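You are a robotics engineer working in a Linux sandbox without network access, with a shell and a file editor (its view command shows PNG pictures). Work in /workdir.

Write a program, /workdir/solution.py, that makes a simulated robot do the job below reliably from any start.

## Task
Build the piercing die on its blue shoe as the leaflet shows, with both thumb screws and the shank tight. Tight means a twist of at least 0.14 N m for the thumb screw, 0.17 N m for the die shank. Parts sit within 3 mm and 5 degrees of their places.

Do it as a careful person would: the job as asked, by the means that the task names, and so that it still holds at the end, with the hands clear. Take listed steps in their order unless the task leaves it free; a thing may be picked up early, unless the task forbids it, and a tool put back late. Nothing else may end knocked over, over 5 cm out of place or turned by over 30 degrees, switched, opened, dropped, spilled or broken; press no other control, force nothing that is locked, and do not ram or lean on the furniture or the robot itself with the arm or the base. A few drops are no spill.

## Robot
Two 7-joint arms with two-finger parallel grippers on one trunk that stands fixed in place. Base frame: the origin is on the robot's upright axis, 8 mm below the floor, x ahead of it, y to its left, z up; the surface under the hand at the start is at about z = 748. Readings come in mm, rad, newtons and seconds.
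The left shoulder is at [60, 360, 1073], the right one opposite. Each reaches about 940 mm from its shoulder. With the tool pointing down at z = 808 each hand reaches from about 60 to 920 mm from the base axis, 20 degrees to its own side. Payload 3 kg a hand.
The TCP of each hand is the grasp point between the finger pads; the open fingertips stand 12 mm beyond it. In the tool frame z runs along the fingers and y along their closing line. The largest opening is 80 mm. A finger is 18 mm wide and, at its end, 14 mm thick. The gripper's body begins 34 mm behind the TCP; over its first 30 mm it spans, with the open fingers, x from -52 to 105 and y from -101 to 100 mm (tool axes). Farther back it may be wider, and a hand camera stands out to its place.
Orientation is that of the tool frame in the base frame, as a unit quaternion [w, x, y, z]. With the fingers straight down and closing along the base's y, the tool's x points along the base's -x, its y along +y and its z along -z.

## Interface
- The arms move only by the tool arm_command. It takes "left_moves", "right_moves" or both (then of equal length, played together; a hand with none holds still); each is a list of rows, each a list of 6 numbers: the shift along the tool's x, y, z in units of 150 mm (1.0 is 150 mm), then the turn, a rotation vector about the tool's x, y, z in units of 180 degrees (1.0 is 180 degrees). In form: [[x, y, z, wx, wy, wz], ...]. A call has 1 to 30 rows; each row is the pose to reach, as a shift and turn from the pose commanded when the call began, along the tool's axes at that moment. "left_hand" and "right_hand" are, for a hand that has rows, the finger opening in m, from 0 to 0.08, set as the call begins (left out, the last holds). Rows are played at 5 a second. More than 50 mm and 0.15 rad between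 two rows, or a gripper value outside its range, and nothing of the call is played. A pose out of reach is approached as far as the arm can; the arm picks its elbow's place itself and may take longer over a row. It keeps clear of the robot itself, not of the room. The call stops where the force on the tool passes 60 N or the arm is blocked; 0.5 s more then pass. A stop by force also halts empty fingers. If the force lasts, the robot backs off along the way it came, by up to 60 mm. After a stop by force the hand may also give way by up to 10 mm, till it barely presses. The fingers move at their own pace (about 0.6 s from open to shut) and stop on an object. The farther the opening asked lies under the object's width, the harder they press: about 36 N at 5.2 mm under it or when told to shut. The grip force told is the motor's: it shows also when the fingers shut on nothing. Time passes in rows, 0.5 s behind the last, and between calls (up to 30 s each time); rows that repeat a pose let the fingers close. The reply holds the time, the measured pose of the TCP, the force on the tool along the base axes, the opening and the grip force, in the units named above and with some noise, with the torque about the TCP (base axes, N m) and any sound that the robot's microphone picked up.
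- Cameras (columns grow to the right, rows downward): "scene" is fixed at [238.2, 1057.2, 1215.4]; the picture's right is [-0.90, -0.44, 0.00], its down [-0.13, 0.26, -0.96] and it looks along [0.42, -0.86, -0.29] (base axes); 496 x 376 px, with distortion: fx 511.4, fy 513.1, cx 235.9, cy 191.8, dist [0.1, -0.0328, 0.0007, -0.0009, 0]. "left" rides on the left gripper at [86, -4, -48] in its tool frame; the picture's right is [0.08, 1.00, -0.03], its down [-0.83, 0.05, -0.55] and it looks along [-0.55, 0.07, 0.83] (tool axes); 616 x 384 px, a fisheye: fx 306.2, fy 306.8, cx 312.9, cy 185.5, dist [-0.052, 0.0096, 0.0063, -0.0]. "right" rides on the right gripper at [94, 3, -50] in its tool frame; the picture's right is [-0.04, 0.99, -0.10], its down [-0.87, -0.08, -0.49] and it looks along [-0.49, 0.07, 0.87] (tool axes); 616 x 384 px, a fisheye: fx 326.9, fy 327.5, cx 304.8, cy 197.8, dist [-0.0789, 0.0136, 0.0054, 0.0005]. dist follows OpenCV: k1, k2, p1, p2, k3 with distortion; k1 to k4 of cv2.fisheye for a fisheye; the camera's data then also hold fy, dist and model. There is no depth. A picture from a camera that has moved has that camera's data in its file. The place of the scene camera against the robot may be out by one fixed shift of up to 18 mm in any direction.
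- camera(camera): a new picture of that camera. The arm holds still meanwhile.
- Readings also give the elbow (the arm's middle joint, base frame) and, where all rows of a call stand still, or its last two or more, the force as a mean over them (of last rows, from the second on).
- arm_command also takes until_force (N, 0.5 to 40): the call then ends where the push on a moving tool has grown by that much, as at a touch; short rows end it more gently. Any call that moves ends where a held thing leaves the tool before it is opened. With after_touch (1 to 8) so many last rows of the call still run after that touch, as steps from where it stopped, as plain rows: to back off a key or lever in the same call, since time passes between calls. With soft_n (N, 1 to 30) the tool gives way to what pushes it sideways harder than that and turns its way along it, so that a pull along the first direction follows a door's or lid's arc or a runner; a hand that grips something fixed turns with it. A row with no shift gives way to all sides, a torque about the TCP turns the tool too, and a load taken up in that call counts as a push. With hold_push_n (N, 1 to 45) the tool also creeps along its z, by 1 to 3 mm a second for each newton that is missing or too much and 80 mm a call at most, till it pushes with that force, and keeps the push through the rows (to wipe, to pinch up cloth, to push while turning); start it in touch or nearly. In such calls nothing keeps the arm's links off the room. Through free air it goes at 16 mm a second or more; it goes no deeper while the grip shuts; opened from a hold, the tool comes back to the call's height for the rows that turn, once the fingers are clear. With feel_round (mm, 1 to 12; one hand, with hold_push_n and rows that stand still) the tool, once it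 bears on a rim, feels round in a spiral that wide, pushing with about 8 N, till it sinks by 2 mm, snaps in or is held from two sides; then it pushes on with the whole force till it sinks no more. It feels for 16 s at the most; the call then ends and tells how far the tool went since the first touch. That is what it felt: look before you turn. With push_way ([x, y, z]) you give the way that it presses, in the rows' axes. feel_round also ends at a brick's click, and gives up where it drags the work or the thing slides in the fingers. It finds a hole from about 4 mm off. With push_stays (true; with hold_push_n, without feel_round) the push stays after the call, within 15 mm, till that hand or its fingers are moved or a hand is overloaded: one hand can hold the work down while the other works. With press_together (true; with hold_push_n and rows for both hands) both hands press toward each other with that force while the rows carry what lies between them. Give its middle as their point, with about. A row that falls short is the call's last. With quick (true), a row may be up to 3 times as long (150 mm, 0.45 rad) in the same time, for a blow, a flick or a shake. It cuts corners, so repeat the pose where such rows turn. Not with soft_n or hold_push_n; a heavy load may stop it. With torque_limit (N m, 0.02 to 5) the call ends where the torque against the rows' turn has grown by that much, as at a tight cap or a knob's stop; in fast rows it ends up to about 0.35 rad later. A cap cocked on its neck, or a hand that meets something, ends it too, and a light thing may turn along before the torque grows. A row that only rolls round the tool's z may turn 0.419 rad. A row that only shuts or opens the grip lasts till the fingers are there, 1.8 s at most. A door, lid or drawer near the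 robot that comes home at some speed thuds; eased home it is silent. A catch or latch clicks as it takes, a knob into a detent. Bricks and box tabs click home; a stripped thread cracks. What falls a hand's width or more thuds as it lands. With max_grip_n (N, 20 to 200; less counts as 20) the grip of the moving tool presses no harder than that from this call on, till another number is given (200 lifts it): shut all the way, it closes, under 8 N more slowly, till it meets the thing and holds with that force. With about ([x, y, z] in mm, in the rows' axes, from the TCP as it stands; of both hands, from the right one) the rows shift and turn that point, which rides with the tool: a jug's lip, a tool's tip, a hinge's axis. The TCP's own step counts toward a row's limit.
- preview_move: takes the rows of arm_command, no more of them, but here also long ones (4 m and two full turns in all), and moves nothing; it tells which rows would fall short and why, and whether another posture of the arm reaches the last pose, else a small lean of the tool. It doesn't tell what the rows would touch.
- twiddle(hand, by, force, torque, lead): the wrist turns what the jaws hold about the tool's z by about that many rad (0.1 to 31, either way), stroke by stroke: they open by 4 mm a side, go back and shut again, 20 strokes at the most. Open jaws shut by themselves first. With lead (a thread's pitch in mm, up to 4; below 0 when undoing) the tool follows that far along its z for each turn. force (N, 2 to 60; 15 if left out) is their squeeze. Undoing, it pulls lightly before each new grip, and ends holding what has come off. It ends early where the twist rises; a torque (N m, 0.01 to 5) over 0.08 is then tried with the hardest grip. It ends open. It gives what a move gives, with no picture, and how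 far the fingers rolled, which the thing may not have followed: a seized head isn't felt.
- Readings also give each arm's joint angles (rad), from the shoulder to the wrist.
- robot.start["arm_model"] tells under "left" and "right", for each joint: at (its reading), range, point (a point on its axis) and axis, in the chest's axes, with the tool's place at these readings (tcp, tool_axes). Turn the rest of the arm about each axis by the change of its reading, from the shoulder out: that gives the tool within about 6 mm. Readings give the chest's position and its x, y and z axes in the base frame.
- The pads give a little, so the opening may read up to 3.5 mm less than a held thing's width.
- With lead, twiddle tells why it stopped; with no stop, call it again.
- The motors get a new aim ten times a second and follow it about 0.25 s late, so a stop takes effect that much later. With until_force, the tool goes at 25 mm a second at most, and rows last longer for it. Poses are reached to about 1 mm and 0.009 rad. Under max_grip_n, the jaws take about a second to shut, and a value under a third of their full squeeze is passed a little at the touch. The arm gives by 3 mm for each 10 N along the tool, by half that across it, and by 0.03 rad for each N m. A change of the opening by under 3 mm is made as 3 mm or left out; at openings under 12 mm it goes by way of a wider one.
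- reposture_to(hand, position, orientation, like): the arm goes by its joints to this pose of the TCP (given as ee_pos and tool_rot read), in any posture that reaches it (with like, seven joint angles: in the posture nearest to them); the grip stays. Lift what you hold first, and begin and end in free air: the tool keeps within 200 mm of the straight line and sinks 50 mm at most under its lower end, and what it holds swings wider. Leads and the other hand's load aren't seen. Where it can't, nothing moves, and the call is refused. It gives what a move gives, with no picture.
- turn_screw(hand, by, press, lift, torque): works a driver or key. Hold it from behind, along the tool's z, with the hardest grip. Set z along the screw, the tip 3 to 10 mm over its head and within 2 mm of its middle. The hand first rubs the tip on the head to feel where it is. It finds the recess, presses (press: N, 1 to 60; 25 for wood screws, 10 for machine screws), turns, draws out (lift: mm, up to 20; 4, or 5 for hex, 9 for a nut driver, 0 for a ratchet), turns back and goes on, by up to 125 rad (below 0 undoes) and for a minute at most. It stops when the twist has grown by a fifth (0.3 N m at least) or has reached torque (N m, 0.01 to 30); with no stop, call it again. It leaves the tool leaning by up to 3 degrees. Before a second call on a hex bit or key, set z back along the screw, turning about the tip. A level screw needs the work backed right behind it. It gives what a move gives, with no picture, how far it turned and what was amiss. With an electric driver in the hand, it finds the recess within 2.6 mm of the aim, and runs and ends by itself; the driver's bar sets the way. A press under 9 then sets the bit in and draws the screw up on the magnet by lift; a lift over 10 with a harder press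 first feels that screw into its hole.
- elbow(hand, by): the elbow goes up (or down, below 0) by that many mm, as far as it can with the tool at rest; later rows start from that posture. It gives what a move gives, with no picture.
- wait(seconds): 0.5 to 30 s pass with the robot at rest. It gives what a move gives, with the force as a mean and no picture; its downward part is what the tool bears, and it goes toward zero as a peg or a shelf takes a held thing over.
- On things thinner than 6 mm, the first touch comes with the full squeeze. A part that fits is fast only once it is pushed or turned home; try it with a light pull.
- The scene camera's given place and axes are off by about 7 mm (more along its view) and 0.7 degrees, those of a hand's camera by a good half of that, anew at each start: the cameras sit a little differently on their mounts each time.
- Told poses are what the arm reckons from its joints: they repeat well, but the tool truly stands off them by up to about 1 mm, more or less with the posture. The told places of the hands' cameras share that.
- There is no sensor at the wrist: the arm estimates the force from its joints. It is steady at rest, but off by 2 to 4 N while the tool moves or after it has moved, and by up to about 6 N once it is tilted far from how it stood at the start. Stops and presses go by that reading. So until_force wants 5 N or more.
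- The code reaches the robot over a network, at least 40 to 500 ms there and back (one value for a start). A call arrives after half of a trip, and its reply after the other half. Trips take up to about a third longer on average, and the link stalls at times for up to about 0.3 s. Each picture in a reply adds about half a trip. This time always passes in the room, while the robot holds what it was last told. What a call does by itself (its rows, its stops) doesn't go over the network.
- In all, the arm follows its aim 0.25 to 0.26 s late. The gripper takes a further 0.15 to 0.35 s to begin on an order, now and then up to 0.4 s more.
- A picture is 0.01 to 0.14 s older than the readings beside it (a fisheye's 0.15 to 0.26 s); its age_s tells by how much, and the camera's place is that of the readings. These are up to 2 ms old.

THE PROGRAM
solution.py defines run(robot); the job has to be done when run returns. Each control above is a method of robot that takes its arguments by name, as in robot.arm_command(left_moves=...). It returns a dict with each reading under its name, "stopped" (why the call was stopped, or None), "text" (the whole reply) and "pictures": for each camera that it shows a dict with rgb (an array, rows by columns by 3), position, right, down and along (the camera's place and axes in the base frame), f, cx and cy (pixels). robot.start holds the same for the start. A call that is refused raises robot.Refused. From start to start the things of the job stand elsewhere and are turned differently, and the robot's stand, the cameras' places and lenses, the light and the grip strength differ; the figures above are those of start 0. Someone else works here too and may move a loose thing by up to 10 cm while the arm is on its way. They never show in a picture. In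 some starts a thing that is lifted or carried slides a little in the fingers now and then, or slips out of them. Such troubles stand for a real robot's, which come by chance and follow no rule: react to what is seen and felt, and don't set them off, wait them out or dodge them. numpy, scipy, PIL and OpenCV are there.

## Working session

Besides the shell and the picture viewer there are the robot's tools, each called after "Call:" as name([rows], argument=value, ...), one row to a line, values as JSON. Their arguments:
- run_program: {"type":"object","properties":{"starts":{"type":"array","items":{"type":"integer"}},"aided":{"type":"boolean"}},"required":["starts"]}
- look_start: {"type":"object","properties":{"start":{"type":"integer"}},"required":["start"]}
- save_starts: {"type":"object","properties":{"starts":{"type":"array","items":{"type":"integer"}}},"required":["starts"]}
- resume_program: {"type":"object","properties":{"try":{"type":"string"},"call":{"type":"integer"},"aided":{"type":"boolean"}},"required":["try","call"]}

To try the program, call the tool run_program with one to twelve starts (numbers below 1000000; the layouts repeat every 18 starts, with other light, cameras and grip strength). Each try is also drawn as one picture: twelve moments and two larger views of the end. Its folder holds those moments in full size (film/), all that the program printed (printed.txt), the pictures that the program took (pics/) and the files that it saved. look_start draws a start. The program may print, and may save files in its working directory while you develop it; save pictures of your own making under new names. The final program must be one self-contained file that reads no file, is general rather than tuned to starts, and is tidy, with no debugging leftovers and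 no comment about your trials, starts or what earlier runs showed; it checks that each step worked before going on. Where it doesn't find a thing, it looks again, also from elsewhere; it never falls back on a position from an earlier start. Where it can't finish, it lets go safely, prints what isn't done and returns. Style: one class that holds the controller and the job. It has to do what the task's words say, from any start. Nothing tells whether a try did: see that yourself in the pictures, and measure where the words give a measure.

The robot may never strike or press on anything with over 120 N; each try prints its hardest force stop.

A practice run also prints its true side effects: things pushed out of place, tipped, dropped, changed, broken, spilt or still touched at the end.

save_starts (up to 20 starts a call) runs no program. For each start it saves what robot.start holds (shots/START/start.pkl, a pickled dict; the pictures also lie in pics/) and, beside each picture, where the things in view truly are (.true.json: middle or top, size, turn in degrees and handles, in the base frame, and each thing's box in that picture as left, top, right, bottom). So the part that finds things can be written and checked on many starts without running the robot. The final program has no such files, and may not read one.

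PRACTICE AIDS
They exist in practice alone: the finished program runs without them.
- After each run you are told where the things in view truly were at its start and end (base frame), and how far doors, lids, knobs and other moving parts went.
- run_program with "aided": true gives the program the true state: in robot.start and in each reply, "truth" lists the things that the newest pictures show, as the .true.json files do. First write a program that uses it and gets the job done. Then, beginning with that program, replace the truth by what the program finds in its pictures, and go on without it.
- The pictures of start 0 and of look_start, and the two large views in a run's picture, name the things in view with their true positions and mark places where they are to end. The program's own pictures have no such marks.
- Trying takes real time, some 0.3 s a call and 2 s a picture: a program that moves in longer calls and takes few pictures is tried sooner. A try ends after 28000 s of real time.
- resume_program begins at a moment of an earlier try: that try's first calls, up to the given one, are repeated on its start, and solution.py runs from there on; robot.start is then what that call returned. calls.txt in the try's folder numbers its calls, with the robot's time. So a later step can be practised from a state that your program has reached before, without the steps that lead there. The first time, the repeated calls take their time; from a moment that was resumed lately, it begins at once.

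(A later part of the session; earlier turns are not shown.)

```bash
cd /workdir && cat dev/p4*.py dev/p5*.py
```

```text
class Failure(Exception):
    """A step that did not work."""


class DieBuilder:
    """Drives the two arms and does the job."""

    def __init__(self, robot):
        self.robot = robot
        self.reading = robot.start
        chest = np.array(robot.start['chest position'])
        self.shoulder = {h: chest + robot.start['arm_model'][h]['point'][0] for h in HANDS}
        self.aim = {h: self.tool(h) for h in HANDS}         # the commanded pose, as far as known
        self.aim_age = {h: 1 for h in HANDS}
        self.held = {h: None for h in HANDS}
        self.parked = set()
        self.unreached = {h: [] for h in HANDS}
        self.correction = {h: None for h in HANDS}
        self.latest = {h: self.view_of(robot.start, h, None) for h in HANDS}
        self.seats = [Record(kind=kind, place=place, base=base, top=top, meet=meet, short=short, part=None, proud=None)
                      for kind, places, base, top, meet, short in STEPS for place in places]
        self.parts = [Record(kind=seat.kind, pose=None, floor=None, ground=None, last=None, missed=False,
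                             seat=None, grip=None, width=None) for seat in self.seats]
        self.shoe, self.block, self.leaflet = (Record(kind=kind, pose=None) for kind in ('shoe', 'block', 'leaflet'))
        self.things = [self.shoe, self.block, self.leaflet, *self.parts]
        self.bench = None                                   # the corners of its outline
        self.level, self.scale = BENCH_LEVEL, 0.96          # first guesses; the survey measures both

    # ------------------------------------------------------------------------ readings

    def tool(self, hand):
        w, x, y, z = self.reading[hand + '_tool_rot']
        return frame(Rotation.from_quat([x, y, z, w]).as_matrix(), self.reading[hand + '_ee_pos'])

    def gap(self, hand):
        return self.reading[hand + '_finger_gap']

    def force(self, hand):
        return np.array(self.reading[hand + '_contact_force'])

    def view_of(self, reply, hand, green):
        return make_view(reply['pictures'][hand], hand, self.tool(hand), self.gap(hand), self.correction[hand], green)

    def picture(self, hand):
        self.latest[hand] = self.view_of(self.robot.camera(camera=hand), hand, self.latest[hand].green)
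        self.notice_moves(self.latest[hand])
        return self.latest[hand]

    # ------------------------------------------------------------------------ reach and room

    def wrist(self, hand, tools):
        """Where the wrist lies when it is turned toward the shoulder, and the way to it."""
        axis = tools[..., :3, 2]
        flange = tools[..., :3, 3] - 207 * axis
        toward = self.shoulder[hand] - flange
        way = unit(toward - axis * np.sum(toward * axis, -1, keepdims=True))
        return flange + 88 * way, way

    def stretch(self, hand, tools):
        return norm(self.wrist(hand, tools)[0] - self.shoulder[hand])

    def twist(self, hand, tools):
        """The last joint's angle from the middle of its range, anticlockwise from above."""
        way = self.wrist(hand, tools)[1]
        angle = np.arctan2(np.sum(way * tools[..., :3, 1], -1), np.sum(way * tools[..., :3, 0], -1))
        return wrap(angle + SIDE[hand] * np.pi / 4)

    def bend(self, hand, tools):
        """How far the hand is bent up from the line of the forearm."""
        arm = self.wrist(hand, tools)[0] - self.shoulder[hand]
        at_wrist = np.arccos(np.minimum((norm(arm) ** 2 + FOREARM ** 2 - UPPER_ARM ** 2) / (2 * norm(arm) * FOREARM), 1))
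        pitch = np.arctan2(tools[..., 2, 2], np.sum(tools[..., :3, 2] * unit(arm * (1, 1, 0)), -1))
        return at_wrist + pitch - np.arcsin(unit(arm)[..., 2])

    def strain(self, hand, tools):
        """A cost that grows toward the limits of an arm and is infinite beyond them."""
        stretch, twist, bend = self.stretch(hand, tools), np.abs(self.twist(hand, tools)), self.bend(hand, tools)
        cost = (ramp(stretch, FULL_STRETCH - 25, FULL_STRETCH) ** 2 + ramp(bend, 0.15, 0.33)
                + 0.5 * ramp(twist, 1.9, 2.65) + 0.03 * twist)
        for pose in self.unreached[hand]:
            alike = (norm(tools[..., :3, 3] - pose[:3, 3]) < 100) & (norm(tools[..., :3, 0] - pose[:3, 0]) < 0.5)
            cost = cost + 3 * alike
        return np.where((stretch < FULL_STRETCH) & (twist < 2.65) & (bend < 0.33), cost, np.inf)

    def obstacles(self, without=()):
        rows = [(0, 0, 0, 0, 0, 0, 0)]
        for thing in self.things:
            if thing.pose is not None and not any(thing is other for other in (*without, *self.held.values())):
                rows += prisms(thing.kind, thing.pose, self.scale)
        return np.array(rows)

    def safe_height(self):
        """A height above all that may be there without being known; what has fallen may lie on other things."""
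        def top(part):
            shape = SHAPES[part.kind]
            if part.last is None:
                return self.level + shape.length
            return shape.length + max(thing.pose[2, 3] + 15 * (not shape.round) for thing in self.bearers([part]))

        return max([self.level + 20, *map(top, self.lost_parts())]) + 15

    def bearers(self, parts):
        """What parts can come to rest on: any of them on a slab, and a slab also on pins and posts."""
        flat = not all(SHAPES[part.kind].round for part in parts)
        return [thing for thing in (self.shoe, self.block, *self.parts)
                if thing.pose is not None and (flat or not SHAPES[thing.kind].round)]

    def load_points(self, hand):
        part = self.held[hand]
        return placed(part.grip, np.vstack(solids(part.kind, self.scale))) if part else np.zeros((0, 3))

    def arm_balls(self, hand, tool, points):
        """The hand's points, the wrist and the forearm as centres and radii in the base frame."""
        wrist = self.wrist(hand, tool)[0]
        forearm = unit(self.shoulder[hand] + 150 * UP - wrist)
        joints = [wrist + forearm * d for d in (0, 60, 120, 180)] + [placed(tool, (0, 0, -z)) for z in (140, 200)]
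        return np.vstack([placed(tool, points), joints]), np.r_[np.zeros(len(points)), 68, 62, 62, 62, 58, 55]

    def clearance(self, hand, tool, points, obstacles):
        centres, radii = self.arm_balls(hand, tool, points)
        under_arm = (centres[-6:, 2] - radii[-6:]).min() - 25
        near = obstacles[plan_distance(tool[:3, 3], obstacles) < np.where(obstacles[:, 6] > under_arm, 450, 150)]
        flat = plan_distance(centres, np.vstack([obstacles[:1], near]))
        above = centres[:, 2, None] - np.r_[0, near[:, 6]]
        apart = np.hypot(np.maximum(flat, 0), np.maximum(above, 0)) + np.minimum(np.maximum(flat, above), 0)
        apart += np.clip(4 * above, 0, 6) * np.r_[points[:, 2] > 0, np.zeros(6)][:, None]   # fingertips may pass low
        over_bench = centres[:, 2] - radii - self.level + np.r_[np.where(points[:, 2] > -8, 50, 0), np.zeros(6)]
        return min((apart - radii[:, None]).min(), over_bench.min())

    def crowding(self, hand, tool, points, obstacles):
        room = self.clearance(hand, tool, points, obstacles)
        return 1.5 * (1 - ramp(room, 1, 9)) ** 2 if room > 1 else np.inf

    def choose_pose(self, hands, tools, gap, costs=0., onward=0., without=()):
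        """The hand and the one of some poses that is the easiest to reach and has room."""
        obstacles, body, options = self.obstacles(without), hand_points(gap), []
        for hand in hands:
            turn = np.abs(self.twist(hand, tools) - self.twist(hand, self.aim[hand]))
            strain = np.maximum(self.strain(hand, tools), self.strain(hand, shifted(tools, onward)))
            effort = costs + strain + 0.05 * turn + 0.4 * (hand in self.parked)
            i, cost = self.cheapest(effort, lambda i: self.crowding(hand, tools[i], body, obstacles))
            options.append((cost, hand, i))
        _, hand, i = min(options)
        if i is None:
            raise Failure(f'no hand gets to {tools[0, :3, 3].round()}')
        return hand, tools[i]

    def cheapest(self, costs, surcharge):
        """The index with the lowest cost plus surcharge(index), and that sum; few are worked out."""
        best, lowest = None, np.inf
        for i in np.argsort(costs)[:1500]:
            if costs[i] >= lowest:
                break
            total = costs[i] + surcharge(i)
            if total < lowest:
                best, lowest = i, total
        return best, lowest

    # ------------------------------------------------------------------------ moving

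    def rows(self, hand, poses):
        steps = np.linalg.inv(self.aim[hand]) @ np.array(poses)
        return np.c_[steps[:, :3, 3] / 150, rotvec(steps[:, :3, :3]) / np.pi]

    def play(self, hand, poses, **options):
        """Sends poses of the tool as rows; False where the arm stopped early."""
        for first in range(0, len(poses), 30):
            some, start = poses[first:first + 30], self.aim[hand]
            self.reading = self.robot.arm_command(**{hand + '_moves': self.rows(hand, some).tolist()}, **options)
            self.track_aim(hand, start, some[-1], options)
            self.check_hold(hand)
            if self.reading['stopped'] or 'out of reach' in self.reading['text']:
                return False
        return True

    def check_hold(self, hand):
        part = self.held[hand]
        if part is not None and self.gap(hand) < max(part.width - 6, 2):
            self.held[hand], part.pose, part.last = None, None, self.tool(hand)[:3, 3]
            raise Failure(f'the {part.kind} slipped out of the fingers')

    def track_aim(self, hand, start, end, options):
        """Rows count from the commanded pose, which the replies do not give: keep up with it."""
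        tool, text = self.tool(hand), self.reading['text']
        yielding = 'hold_push_n' in options or 'soft_n' in options
        if "row's line" in text and not yielding:
            way = unit(end[:3, 3] - start[:3, 3])
            self.aim[hand] = shifted(end, way * ((tool[:3, 3] - end[:3, 3]) @ way))
        elif self.reading['stopped'] or 'out of reach' in text or yielding:
            self.aim[hand], self.aim_age[hand] = tool, 1
        else:
            self.aim[hand] = end

    def blend_aim(self, hand):
        """In free air the tool scatters about the commanded pose, which sharpens its estimate."""
        self.aim_age[hand] = min(self.aim_age[hand] + 1, 8)
        error = np.linalg.inv(self.aim[hand]) @ self.tool(hand)
        gain = 1 if norm(error[:3, 3]) > 3 else 1 / self.aim_age[hand]
        self.aim[hand] = self.aim[hand] @ frame(rotation(gain * rotvec(error[:3, :3])), gain * error[:3, 3])

    def sweep(self, hand, start, end, shares):
        """Poses between two, turning the way that the last joint's range allows."""
        def split(pose):
            axis = np.cross(-UP, pose[:3, 2])
            swing = unit(axis) * np.arctan2(norm(axis), -pose[2, 2])
            return swing, heading(-(rotation(-swing) @ pose[:3, 0]))

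        (swing, yaw), (end_swing, end_yaw) = split(start), split(end)
        twist = self.twist(hand, end) - self.twist(hand, start)
        turn = twist + wrap(end_yaw - yaw - twist)
        return [frame(rotation(swing + s * (end_swing - swing)) @ attitude(yaw + s * turn),
                      start[:3, 3] + s * (end[:3, 3] - start[:3, 3])) for s in shares]

    def path(self, hand, start, end, step=45.):
        """Rows from one pose to another that start and end gently."""
        probe = np.array(self.sweep(hand, start, end, np.linspace(0, 1, 9)))
        turn = 8 * norm(rotvec(probe[:-1, :3, :3].transpose(0, 2, 1) @ probe[1:, :3, :3])).max()
        full = max(norm(end[:3, 3] - start[:3, 3]) / step, turn / 0.14)
        speeds = np.r_[0.5, np.ones(int(np.ceil(full)) - 1), 0.5] if full > 0.3 else np.ones(1)
        return self.sweep(hand, start, end, np.cumsum(speeds) / speeds.sum())

    def route(self, hand, goals, step=45.):
        return [pose for start, end in zip((self.aim[hand], *goals), goals) for pose in self.path(hand, start, end, step)]

    def in_reach(self, hand, *goals):
        poses = self.route(hand, goals)
        rows = self.rows(hand, poses[::-(len(poses) // 30 + 1)][::-1])
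        for before, row in zip(rows, rows[1:]):         # a preview wants turns that run on past 180 degrees
            row[3:] = min((row[3:], row[3:] - 2 * unit(row[3:])), key=lambda turn: norm(turn - before[3:]))
        return 'fall short' not in self.robot.preview_move(**{hand + '_moves': rows.tolist()})['text']

    def move(self, hand, *goals, step=45., rest=0, **options):
        poses = self.route(hand, goals, step)
        return self.play(hand, poses + poses[-1:] * rest, **options)

    def shift(self, hand, way, **options):
        return self.move(hand, shifted(self.aim[hand], way), **options)

    def travel(self, hand, goal, rest=3, together=False):
        """Goes up, across and down to a pose, over everything known; False where it falls short."""
        if not together:
            self.park(OTHER[hand])
            if self.held[hand] is None and abs(self.reading[hand + '_joint angles'][0]) > 1.7:
                self.park(hand)
        self.parked.discard(hand)
        start, obstacles = self.aim[hand], self.obstacles()
        points = np.vstack([hand_points(self.gap(hand)), self.load_points(hand)])
        height = max(start[2, 3], goal[2, 3])
        slant_is_free = True
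        for pose in self.sweep(hand, start, goal, np.linspace(0, 1, 3 * len(self.path(hand, start, goal)))):
            centres, radii = self.arm_balls(hand, pose, points)
            beside = plan_distance(centres, obstacles) < radii[:, None] + 18
            floor = np.where(beside, obstacles[:, 6], self.safe_height() - 20).max(1)
            lack = (floor + 15 + radii - centres[:, 2]).max()
            height, slant_is_free = max(height, pose[2, 3] + lack), slant_is_free and lack < -50
        over = [] if slant_is_free else [shifted(pose, UP * (height - pose[2, 3])) for pose in (start, goal)]
        for attempt in range(2 if together or self.in_reach(hand, *over, goal) else 0):
            self.move(hand, *over[attempt:], goal, step=25 if self.held[hand] else 45, rest=rest)
            if self.reading['stopped'] or 'leant on' in self.reading['text'] or norm(self.force(hand)) > 22:
                raise Failure(f'the {hand} arm met something on its way')
            self.blend_aim(hand)
            error = np.linalg.inv(goal) @ self.tool(hand)
            if norm(error[:3, 3]) < 4 and norm(rotvec(error[:3, :3])) < 0.03:
                return True
        self.unreached[hand].append(goal)
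        self.note('UNREACHED', hand, goal[:3, 3], goal[:3, 2], goal[:3, 0], self.stretch(hand, goal), self.twist(hand, goal))
        return False

    def reach(self, hand, goal):
        if not self.travel(hand, goal):
            raise Failure(f'the {hand} arm does not reach {goal[:3, 3].round()}')

    def park(self, hand):
        """Takes an arm out of the way; there its elbow is raised again if it has swung down."""
        if hand not in self.parked:
            home = frame(DOWN, self.shoulder[hand] + (350, 210 * SIDE[hand], -50))
            self.travel(hand, home, rest=0, together=True)
            self.parked.add(hand)
            if self.reading[hand + '_elbow'][2] < self.shoulder[hand][2] + 0.88 * UPPER_ARM:
                self.note('ELBOW', hand, np.array(self.reading[hand + '_joint angles']))
                self.reading = self.robot.elbow(hand=hand, by=300)
                self.aim[hand], self.aim_age[hand], self.unreached[hand] = self.tool(hand), 1, []

    def settle(self, hand, point, target, tolerance=0.5):
        """Brings a point of the tool gently to a target, with nudges that take out the arm's scatter."""
        for gain in (1, 0.6, 0.5, 0.5):
            error = target - placed(self.tool(hand), point)
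            self.note('  stage', -error, self.force(hand))
            if norm(error[:2]) < tolerance and abs(error[2]) < 0.6:
                break
            if not self.shift(hand, gain * error, step=12, rest=1, until_force=10):
                return False
        return True

    def press_way(self, hand, inward=0.):
        """Downward in the tool's axes. A loaded arm creeps outward, so a firm push is aimed inward."""
        toward = unit((self.shoulder[hand] - self.aim[hand][:3, 3]) * (1, 1, 0))
        return (self.aim[hand][:3, :3].T @ unit(inward * toward - UP)).tolist()

    def lower(self, hand, depth):
        """Goes down by depth at most; True where it touched something."""
        return not self.shift(hand, -depth * UP, step=3, until_force=7)

    def press(self, hand, force, poses=None, **options):
        way = self.press_way(hand, 0 if options else 0.15)
        self.play(hand, poses or [self.aim[hand]] * 7, hold_push_n=force, push_way=way, **options)

    def wring(self, hand, force, point, angles):
        """Presses while turning to and fro about a point of the tool, as far as there is room."""
        pivot = frame(pos=placed(self.aim[hand], point))
        body, obstacles = hand_points(self.gap(hand)), self.obstacles()

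        def turned_by(angle):
            return pivot @ frame(spin(angle)) @ np.linalg.inv(pivot) @ self.aim[hand]

        def has_room(angle):
            return min(self.clearance(hand, turned_by(a), body, obstacles) for a in (angle, -angle)) > 1

        angle = next(filter(has_room, angles), angles[-1])
        self.press(hand, force, [turned_by(angle * np.sin(np.pi * row / 6)) for row in (0, *range(13), 0)])

    def set_gap(self, hand, gap):
        self.play(hand, [self.aim[hand]], **{hand + '_hand': float(np.clip(gap, 0, 80)) / 1000})

    # ------------------------------------------------------------------------ looking

    def free_part(self, view, height=None, without=()):
        """The mask of a view less what the hand holds and what stands higher than height."""
        mask = view.free.copy()
        part = self.held[view.hand]
        if part is not None and not any(part is other for other in without):
            for solid in solids(part.kind, self.scale):
                blank_out(mask, project(view, placed(view.tool @ part.grip, solid)), 8)
        for x, y, yaw, half_x, half_y, rounding, top in self.obstacles(without) if height else ():
            if top > height + 2 and half_x < LEAFLET_HALF_WIDTH:
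                ring = (rim(half_x, half_y, 30)[:, None] + circle(rounding, 8)).reshape(-1, 3)
                corners = np.vstack([placed(frame(spin(yaw), (x, y, z)), ring) for z in (height, top)])
                ahead = unit(corners - view.camera[:3, 3]) @ view.camera[:3, 2] > 0.3
                if ahead.any():
                    blank_out(mask, project(view, corners[ahead]), 2)
        return mask

    def bare(self, views, height, ground, without=()):
        """Views in which only what lies unknown on a ground stands out."""
        def one(view):
            free, colours = self.free_part(view, height, without), dict(view.colours)
            if height < self.shoe.pose[2, 3] + 2:
                blank_out(free, project(view, placed(self.shoe.pose, LABEL * self.scale)), 4)
            colours['ground'] = np.max([colours[name] for name in ('bench', *ground)], axis=0)
            colours['yellow'] = colours['yellow'] * (1 - colours['wood'] * ('wood' in ground))
            return Record(**{**vars(view), 'free': free, 'colours': colours})

        return [one(view) for view in views]

    def viewpoint(self, hand, points, heights=(125, 160, 200), unlike=(), like=None, beside=None, room=14):
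        """A pose from which the hand's camera sees points well, and otherwise than the views unlike."""
        view = self.latest[hand]
        mount = np.linalg.inv(view.tool) @ view.camera
        blind = free_of_hand(view, self.gap(hand))
        sample_view = Record(**{**vars(view), 'free': blind})
        free = cv2.erode(self.free_part(sample_view), np.ones((15, 15)), borderValue=0)
        middle = points.mean(0)
        offsets = np.vstack([circle(r, n, z) for r, n in ((0, 1), (45, 6), (90, 10), (140, 12), (210, 12))
                             for z in heights])
        like = self.aim[hand] if like is None else like
        rots = np.array([attitude(yaw, lean) for lean in np.radians([-30, -15, 0, 15])
                         for yaw in heading(-like[:3, 0]) + np.radians(np.arange(0, 360, 20))])
        tools = frame(rots[:, None], middle + offsets - (rots @ mount[:3, 3])[:, None]).reshape(-1, 4, 4)
        tools = tools[np.isfinite(self.strain(hand, tools))]
        cameras = tools @ mount
        rays = (points - cameras[:, None, :3, 3]) @ cameras[:, :3, :3]
        hidden = 1 - sample(free, to_pixels(view, rays)).mean(1)
        sight, bearing = cameras[:, :3, 3] - middle, unit(rays.mean(1))
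        costs = (0.5 * self.strain(hand, tools) + 8 * hidden + norm(sight) / 150 + 3 * (1 - unit(sight)[:, 2])
                 + 0.5 * (1 - bearing[:, 2]) + 0.5 * norm(tools[:, :3, 2] - like[:3, 2])
                 + (0.15 if unlike else 0.5) * np.abs(self.twist(hand, tools) - self.twist(hand, like)))
        if unlike:
            costs -= 1.5 * np.min([0.7 * norm(tools[:, :3, 0] - old.tool[:3, 0])
                                   + norm(tools[:, :3, 2] - old.tool[:3, 2])
                                   + norm(unit(sight) - unit(old.camera[:3, 3] - middle))
                                   + norm(bearing - unit(placed(np.linalg.inv(old.camera), middle)))
                                   for old in unlike], axis=0)
        if beside is not None:
            costs += 4 * np.maximum(0.65 - norm(unit(sight) - unit(beside.camera[:3, 3] - middle)), 0)
        obstacles = self.obstacles()
        body = np.vstack([hand_points(self.gap(hand)), self.load_points(hand)])

        def surcharge(i):
            if (self.clearance(hand, tools[i], body, obstacles) < room
                    or placed(tools[i], body)[:, 2].min() < self.safe_height()):
                return np.inf
            lines = points[:, None] + (cameras[i, :3, 3] - points)[:, None] * np.linspace(0.08, 0.8, 16)[:, None]
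            blocked = (plan_distance(lines, obstacles) < 1) & (lines[..., 2, None] < obstacles[:, 6])
            return 2 * blocked.any((1, 2)).mean()

        best, _ = self.cheapest(costs, surcharge)
        if best is None:
            raise Failure(f'the {hand} camera cannot be brought over {middle.round()}')
        return tools[best]

    def look(self, hand, points, **wishes):
        for _ in range(3):
            if self.travel(hand, self.viewpoint(hand, points, **wishes)):
                break
        return self.picture(hand)
```

```bash
cd /workdir && cat dev/p6*.py
```

```text
    # ------------------------------------------------------------------------ survey

    def overview(self, aside=0.):
        """Eight pictures of the bench from high above."""
        views = []
        for hand in HANDS:
            self.set_gap(hand, 80)
            for x, y in ((560, 390), (670, 370), (670, 80), (560, 100)):
                place = (x, (y + aside) * SIDE[hand], self.level + 280)
                self.travel(hand, frame(attitude(0, -0.1), place))
                views.append(self.picture(hand))
        return views

    def find_fixtures(self, views, levels):
        """Finds the bench, the leaflet, the shoe and the block, trying some levels of the bench."""
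        def search(plan, kind, half_turn):
            yaws = np.radians(np.arange(-half_turn, half_turn, 3) - 90)
            return (matches(plan, stencil(kind, 0, self.scale), yaws, 1) or [(0, 0, 0, 0)])[0]

        plans = [plan_view(views, *WORK_AREA, level, 2.5) for level in levels]
        plan = max(plans, key=lambda plan: search(plan, 'shoe', 90)[0])
        self.level = plan.grid[0, 0, 2]
        green = (plan.layer('bench', (0,)) > 0.7) & (plan.grid[..., 0] < 880)    # farther back, gaps do not show
        green = cv2.morphologyEx(np.uint8(green), cv2.MORPH_OPEN, np.ones((7, 7)))
        patches = cv2.connectedComponents(green)[1]
        front = plan.grid[patches == np.bincount(patches.ravel(), green.ravel()).argmax()][:, :2]
        self.bench = cv2.convexHull(np.float32([*front, *(front + (240, 0))]))[:, 0]
        for thing, half_turn in ((self.leaflet, 45), (self.shoe, 90), (self.block, 180)):
            score, x, y, yaw = search(plan, thing.kind, half_turn)
            self.note('fixture', thing.kind, score, x, y, np.degrees(yaw).round(), self.level)
            if not score:
                raise Failure(f'the {thing.kind} is not found')
            thing.pose = frame(spin(yaw), (x, y, self.level))
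            if thing is not self.leaflet:
                thing.pose = resting_pose(thing.kind, 0, self.scale, x, y, self.level, yaw)

    def inland(self, points):
        """How far points lie inside the edge of the bench."""
        inward = unit(np.roll(self.bench, -1, 0) - self.bench)[:, ::-1] * (-1, 1)
        return reduce(np.minimum, ((points[..., :2] - corner) @ way for corner, way in zip(self.bench, inward)))

    def best_views(self, views, pose, count=3):
        def merit(view):
            ray = view.camera[:3, 3] - pose[:3, 3]
            free = sample(view.free, project(view, pose[:3, 3] + circle(25, 8))[None]).mean()
            return free ** 2 * ray[2] / norm(ray) ** 2

        return sorted(views, key=merit)[-count:]

    def fit_resting(self, views, kind, pose, floor=0., windows=(4, 2, 1), level=True):
        """Fits a thing that rests level, or else askew. Long lying parts have vague edges, so their colour counts too."""
        spread = (3, 3, 0.7, 0, 0, 0.06, 0) if level else (3, 3, 3, 0.1, 0.1, 0.06, 0)
        axes = frame(pos=placed(pose, -SHAPES[kind].length / 2 * UP))
        result = fit(views, kind, pose, self.scale, axes, spread, windows, floor)
        if SHAPES[kind].plain and SHAPES[kind].length > 30 and abs(pose[2, 2]) < 0.7:
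            shown = [np.prod(coverage(view, kind, result.pose, self.scale)) for view in views]
            result.support, result.supports = max(result.support, min(shown)), np.maximum(result.supports, shown)
        return result

    def fit_upright(self, views, kind, pose, floor, reach):
        """Fits a part that stands in a hole or on its pins, up to reach higher than a pose."""
        poses = [shifted(pose, height * UP) for height in range(0, reach, 3)]
        return max((fit(views, kind, pose, self.scale, pose, (0.7, 0.7, 1.5, 0, 0, 0.01, 0), (2, 1, 0.6), floor - 1)
                    for pose in poses), key=lambda result: result.support)

    def slot_pose(self, slot, kind):
        return self.block.pose @ frame(pos=np.r_[slot, SHAPES[kind].length - SLOT_DEPTH] * self.scale)

    def find_rack_parts(self, views):
        """The posts, dowels and punches in the block; the punches are the darker pins."""
        def brightness(slot):
            pose = self.slot_pose(slot, 'punch')
            points = placed(pose, np.vstack([circle(3, 6, z) for z in (-1, -4, -10)]))
            return np.mean([sample(view.colours['light'], project(view, points)[None])
                            for view in self.best_views(views, pose, 2)])

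        self.block.pose = self.fit_resting(self.best_views(views, self.block.pose), 'block', self.block.pose).pose
        pins = sorted(PIN_SLOTS, key=brightness)
        self.note('pins', np.array([brightness(slot) for slot in pins]))
        for kind, slots in (('post', SLOTS['post']), ('punch', pins[:2]), ('dowel', pins[2:])):
            for part, slot in zip(self.loose_parts(kind), slots):
                part.pose, part.floor, part.ground = self.slot_pose(slot, kind), self.block.pose[2, 3], ['wood']

    def loose_parts(self, *kinds):
        return [part for part in self.parts if part.seat is None and (not kinds or part.kind in kinds)]

    def lost_parts(self):
        return [part for part in self.parts if part.pose is None]

    def resting_fit(self, views, kind, tilt, x, y, floor, yaw):
        """The best fit of a part that rests near a place: flat, tipped on its thin end or propped on other things."""
        lying = tilt == np.pi / 2
        poses = [resting_pose(kind, t, self.scale, x, y, floor, yaw) for t in {tilt, tipped_tilt(kind) if lying else tilt}]
        result = max((self.fit_resting(views, kind, pose) for pose in poses), key=lambda result: result.support)
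        result.floor, obstacles = floor, self.obstacles()
        if any(part.last is not None for part in self.lost_parts()) and (lying or not SHAPES[kind].round):
            pose = propped(kind, result.pose, self.scale, self.level, obstacles[obstacles[:, 6] < floor + 45])
            askew = self.fit_resting(views, kind, pose, windows=(6, 4, 2, 1), level=False)
            if askew.support > result.support + 0.15:
                askew.floor = floor + placed(askew.pose - result.pose, -SHAPES[kind].length / 2 * UP)[2]
                return askew
        return result

    def on_surface(self, views, surface, kind, count):
        """Poses in which a part may rest on the free places of a surface, each with its merit."""
        views, plan, found = self.bare(views, surface.floor, surface.ground), surface.plan, []
        allowed = self.inland(plan.grid) > 3
        for prism in self.obstacles():
            allowed &= prism[6] < surface.floor + 2 or plan_distance(plan.grid, [prism])[..., 0] > 3
        if surface.thing:
            outside = plan_distance(plan.grid, prisms(surface.thing.kind, surface.thing.pose, self.scale)).min(-1)
            allowed &= outside < (2 if SHAPES[kind].round else SHAPES[kind].size[0] / 2)
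        for tilt in resting_tilts(kind):
            yaws = range(0, 180, 3) if not SHAPES[kind].round else range(0, 360, 6) if tilt == np.pi / 2 else [0]
            for score, x, y, yaw in matches(plan, stencil(kind, tilt, self.scale), np.radians(yaws), count, allowed):
                best = self.best_views(views, resting_pose(kind, tilt, self.scale, x, y, surface.floor, yaw), 2)
                result = self.resting_fit(best, kind, tilt, x, y, surface.floor, yaw)
                alone = max(coverage(view, kind, result.pose, self.scale)[1] for view in best)
                shown = ramp(max(edges.share for edges in result.edges), 0.3, 0.7)
                merit = score ** 0.3 * alone * shown * ramp(result.support, 0.25, 1) * (1 - tilt / 10)
                found.append(Record(merit=merit, kind=kind, pose=result.pose, floor=result.floor, ground=surface.ground,
                                    seat=None))
                self.note('cand', kind, round(tilt), score, result.support, x, y, result.floor - self.level, alone, shown, merit)
        return found

    def in_holes(self, views, kind):
        """The same for a part that has dropped into a slot of the block or onto one of its seats."""
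        places = [(self.slot_pose(slot, kind), self.block, None) for slot in SLOTS.get(kind, ())]
        places += [(self.seat_pose(seat), self.base_of(seat), seat) for seat in self.open_seats() if seat.kind == kind]
        found = []
        for pose, base, seat in places:
            floor, ground = base.pose[2, 3], [SHAPES[base.kind].colour]
            best = self.bare(self.best_views(views, pose, 2), pose[2, 3], ground)
            results = [(self.fit_upright(best, kind, pose, floor, 22), seat)]
            for way in circle(0.8, 8) if kind == 'button' else ():      # it can lie cocked in the mouth of its hole
                cocked = tilted(kind, shifted(pose, SHAPES[kind].length / 2 * UP), self.scale, way)
                results.append((self.fit_resting(best, kind, cocked, floor, (3, 1.5, 0.7), level=False), None))
            for result, seat in results:
                own = max(coverage(view, kind, result.pose, self.scale, floor)[0] for view in best)
                merit = ramp(result.support, 0.45, 1) * (SHAPES[kind].colour == 'steel' or ramp(own, 0.3, 0.6))
                found.append(Record(merit=merit, kind=kind, pose=result.pose, floor=floor, ground=ground, seat=seat))
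                self.note('cand', kind, 'hole', result.support, result.pose[:3, 3], result.pose[2, 2], own, merit)
        return found

    def find_parts(self, views, surfaces, parts, spare=1, sure=0.25):
        """Searches surfaces for those parts whose place is not known; gives the doubtful candidates."""
        doubtful = []
        for surface in surfaces:
            cell = 2. if surface.area is WORK_AREA else 1.5
            surface.plan = plan_view(self.bare(views, surface.floor, surface.ground), *surface.area, surface.floor, cell)
        for kinds in SEARCH_ORDER:
            missing, found = [part for part in parts if part.kind in kinds and part.pose is None], []
            for kind in {part.kind for part in missing}:
                for surface in surfaces:
                    found += self.on_surface(views, surface, kind, len(missing) + spare)
                if len(surfaces) > 1 and any(part.last is not None for part in missing):
                    found += self.in_holes(views, kind)
            for candidate in sorted(found, key=lambda candidate: -candidate.merit):
                waiting = [part for part in missing if part.kind == candidate.kind and part.pose is None]
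                if candidate.merit < sure:
                    doubtful.append(candidate)
                elif waiting and self.is_vacant(candidate):
                    self.adopt(waiting[0], candidate)
        return sorted(doubtful, key=lambda candidate: -candidate.merit)

    def adopt(self, part, candidate):
        vars(part).update(pose=candidate.pose, floor=candidate.floor, ground=candidate.ground, missed=False)
        self.note('found', candidate.kind, candidate.merit, candidate.pose[:3, 3], candidate.pose[2, 2].round(1), round(candidate.floor - self.level), 'IN SEAT' * bool(candidate.seat))
        if candidate.seat:
            self.occupy(candidate.seat, part)
            candidate.seat.proud = candidate.pose[2, 3] - part.pose[2, 3]

    def is_vacant(self, candidate):
        if candidate.seat:
            return candidate.seat.part is None
        middle = placed(candidate.pose, np.outer((0.2, 0.5), -UP) * SHAPES[candidate.kind].length)
        heights = middle[:, 2:] if abs(candidate.pose[2, 2]) < 0.99 else candidate.floor + 2
        obstacles = self.obstacles()
        return not np.any((plan_distance(middle, obstacles) < 3) & (obstacles[:, 6] > heights))

    def nearer_hand(self, point):
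        return min(HANDS, key=lambda hand: norm(self.shoulder[hand] - point))

    def surfaces(self, point, reach):
        """The level places round a point on which the lost parts may rest."""
        found = [Record(area=around(point, reach), floor=self.level, ground=[], thing=None)]
        for thing in self.bearers([part for part in self.lost_parts() if part.last is not None]):
            if norm(thing.pose[:2, 3] - point[:2]) < (100 if SHAPES[thing.kind].round else reach + 60):
                ground = ['blue', 'wood' if SHAPES[thing.kind].round else SHAPES[thing.kind].colour]
                found.append(Record(area=around(thing.pose[:3, 3], 160), floor=thing.pose[2, 3], ground=ground, thing=thing))
        return found

    def search_at(self, point, heights=(140, 170, 200, 240, 280)):
        """Looks for the lost parts round a point: on the bench, on top of things and in their holes."""
        with suppress(Failure):
            views = self.stereo(self.nearer_hand(point), circle(35, 8) + (*point[:2], self.level + 15), heights=heights)
            self.find_parts(views, self.surfaces(point, 170), self.parts, sure=0.3)

    def hiding_places(self):
        """The block, the shoe and points close behind them."""
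        return [thing.pose[:3, 3] + reach * way for way in (0, *spin(np.array([0, 1, -1]))[..., 0])
                for thing, reach in ((self.block, 135), (self.shoe, 100))]

    def notice_moves(self, view):
        """Marks the loose slabs in whose place a picture shows the bare bench."""
        for part in self.loose_parts():
            if part.pose is not None and not SHAPES[part.kind].round and part is not self.held[view.hand]:
                pixels = project(view, placed(part.pose, stencil(part.kind, 0, self.scale)[0][2]))[None]
                part.missed |= (sample(view.free, pixels) * sample(view.colours['bench'], pixels)).mean() > 0.5

    def search_bench(self, views, sure):
        """Finds the lost parts in pictures of the whole bench, with a close look where in doubt."""
        whole = Record(area=WORK_AREA, floor=self.level, ground=[], thing=None)
        visited = [np.zeros(3)]
        for candidate in self.find_parts(views, [whole], self.parts, 3, sure):
            wanted = any(part.kind == candidate.kind for part in self.lost_parts()) and self.is_vacant(candidate)
            if wanted and len(visited) < 9 and norm(np.array(visited) - candidate.pose[:3, 3]).min() > 50:
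                visited.append(placed(candidate.pose, -SHAPES[candidate.kind].length / 2 * UP))
                self.note('visit', candidate.kind, candidate.merit, visited[-1])
                self.search_at(visited[-1])

    def likely_poses(self, slab, views):
        """Where pictures show a slab on the bench, near where it was and turned much the same."""
        plan = plan_view(views, *around(slab.pose[:3, 3], 230), self.level)
        yaws = heading(slab.pose[:3, 0]) + np.radians(np.arange(-44, 45, 2))
        return [resting_pose(slab.kind, 0, self.scale, x, y, self.level, yaw)
                for _, x, y, yaw in matches(plan, stencil(slab.kind, 0, self.scale)[:2], yaws, 2)] + [slab.pose]

    def calibrate(self, hand):
        """Looks at the shoe from several sides to learn the camera's mount, the scale and the level."""
        views, sightings, guess = [], [], (self.shoe.pose, self.scale)
        points = SHAPES['shoe'].holes * (1.15, 1.15, 0)
        while len(views) < 10 and len(sightings) < 6:
            view = self.look(hand, placed(self.shoe.pose, points), heights=(170, 200, 235), unlike=views, room=25)
            views.append(view)
            result = max((fit([view], 'shoe', pose, self.scale, pose, (8, 8, 0, 0.01, 0.01, 0.05, 0.05),
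                              (9, 5, 3, 2, 1, 0.5)) for pose in self.likely_poses(self.shoe, [view])),
                         key=lambda result: result.support)
            self.note('sighting', result.support)
            view.colours = view.shades = None       # only its pose and edges are needed from here on
            if result.support > 0.7:
                sightings += result.edges
                self.correction[hand], self.shoe.pose, self.scale = adjust_camera(sightings, *guess)
                self.level = self.shoe.pose[2, 3] - SHAPES['shoe'].length * self.scale
        if len(sightings) < 4:
            raise Failure('the shoe is not seen clearly')
        self.note('calibrated', hand, self.correction[hand][:3], np.degrees(self.correction[hand][3:]), self.shoe.pose[:3, 3], np.degrees(heading(self.shoe.pose[:3, 1])), self.scale, self.level)
        return sightings

    def feel_level(self, hand, sightings):
        """Touches the shoe, which tells its height better than pictures do, and calibrates to that."""
        _, tool, gap = self.touch_pose(self.shoe, [hand])
        self.reach(hand, shifted(tool, 12 * UP))
        self.set_gap(hand, gap)
        touched = self.lower(hand, 30)
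        self.press(hand, 8, [self.aim[hand]] * 4)
        error = self.fingertip_height(self.tool(hand), gap) - self.shoe.pose[2, 3]
        self.withdraw(hand)
        self.note('felt level', hand, error, tool[:3, 2], self.level + error)
        if touched and abs(error) < 7:
            felt = shifted(self.shoe.pose, error * UP)
            self.correction[hand], self.shoe.pose, self.scale = adjust_camera(sightings, felt, self.scale, 0.05)
            self.level = self.shoe.pose[2, 3] - SHAPES['shoe'].length * self.scale
        self.note('calibrated', hand, self.correction[hand][:3], np.degrees(self.correction[hand][3:]), self.shoe.pose[:3, 3], self.scale, self.level, [round(t['foot_top_z'][0], 1) for t in self.robot.truth or [] if 'plate' in t['name']])

    def survey(self):
        """Finds the fixtures, calibrates the cameras on the shoe and finds the parts."""
        def label_brightness(pose):
            points = placed(pose, LABEL * self.scale)
            return sum(sample(view.colours['light'], project(view, points)[None]).mean()
                       for view in self.best_views(views, pose))

        def review():
            for view in views:
                view.camera = calibrated(view, self.correction[view.hand])
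            measured = self.shoe.pose
            self.find_fixtures(views, [self.level])
            self.shoe.pose = measured
            self.find_rack_parts(views)

        views = self.overview()
        self.find_fixtures(views, self.level + np.array([-12, -2, 8]))
        sightings = {hand: self.calibrate(hand) for hand in HANDS[::-1]}
        review()
        for hand in HANDS:
            with suppress(Failure):
                self.feel_level(hand, sightings.pop(hand))
        review()
        self.shoe.pose = max((self.shoe.pose @ turn for turn in symmetries('shoe')), key=label_brightness)
        self.search_bench(views, 0.33)
```

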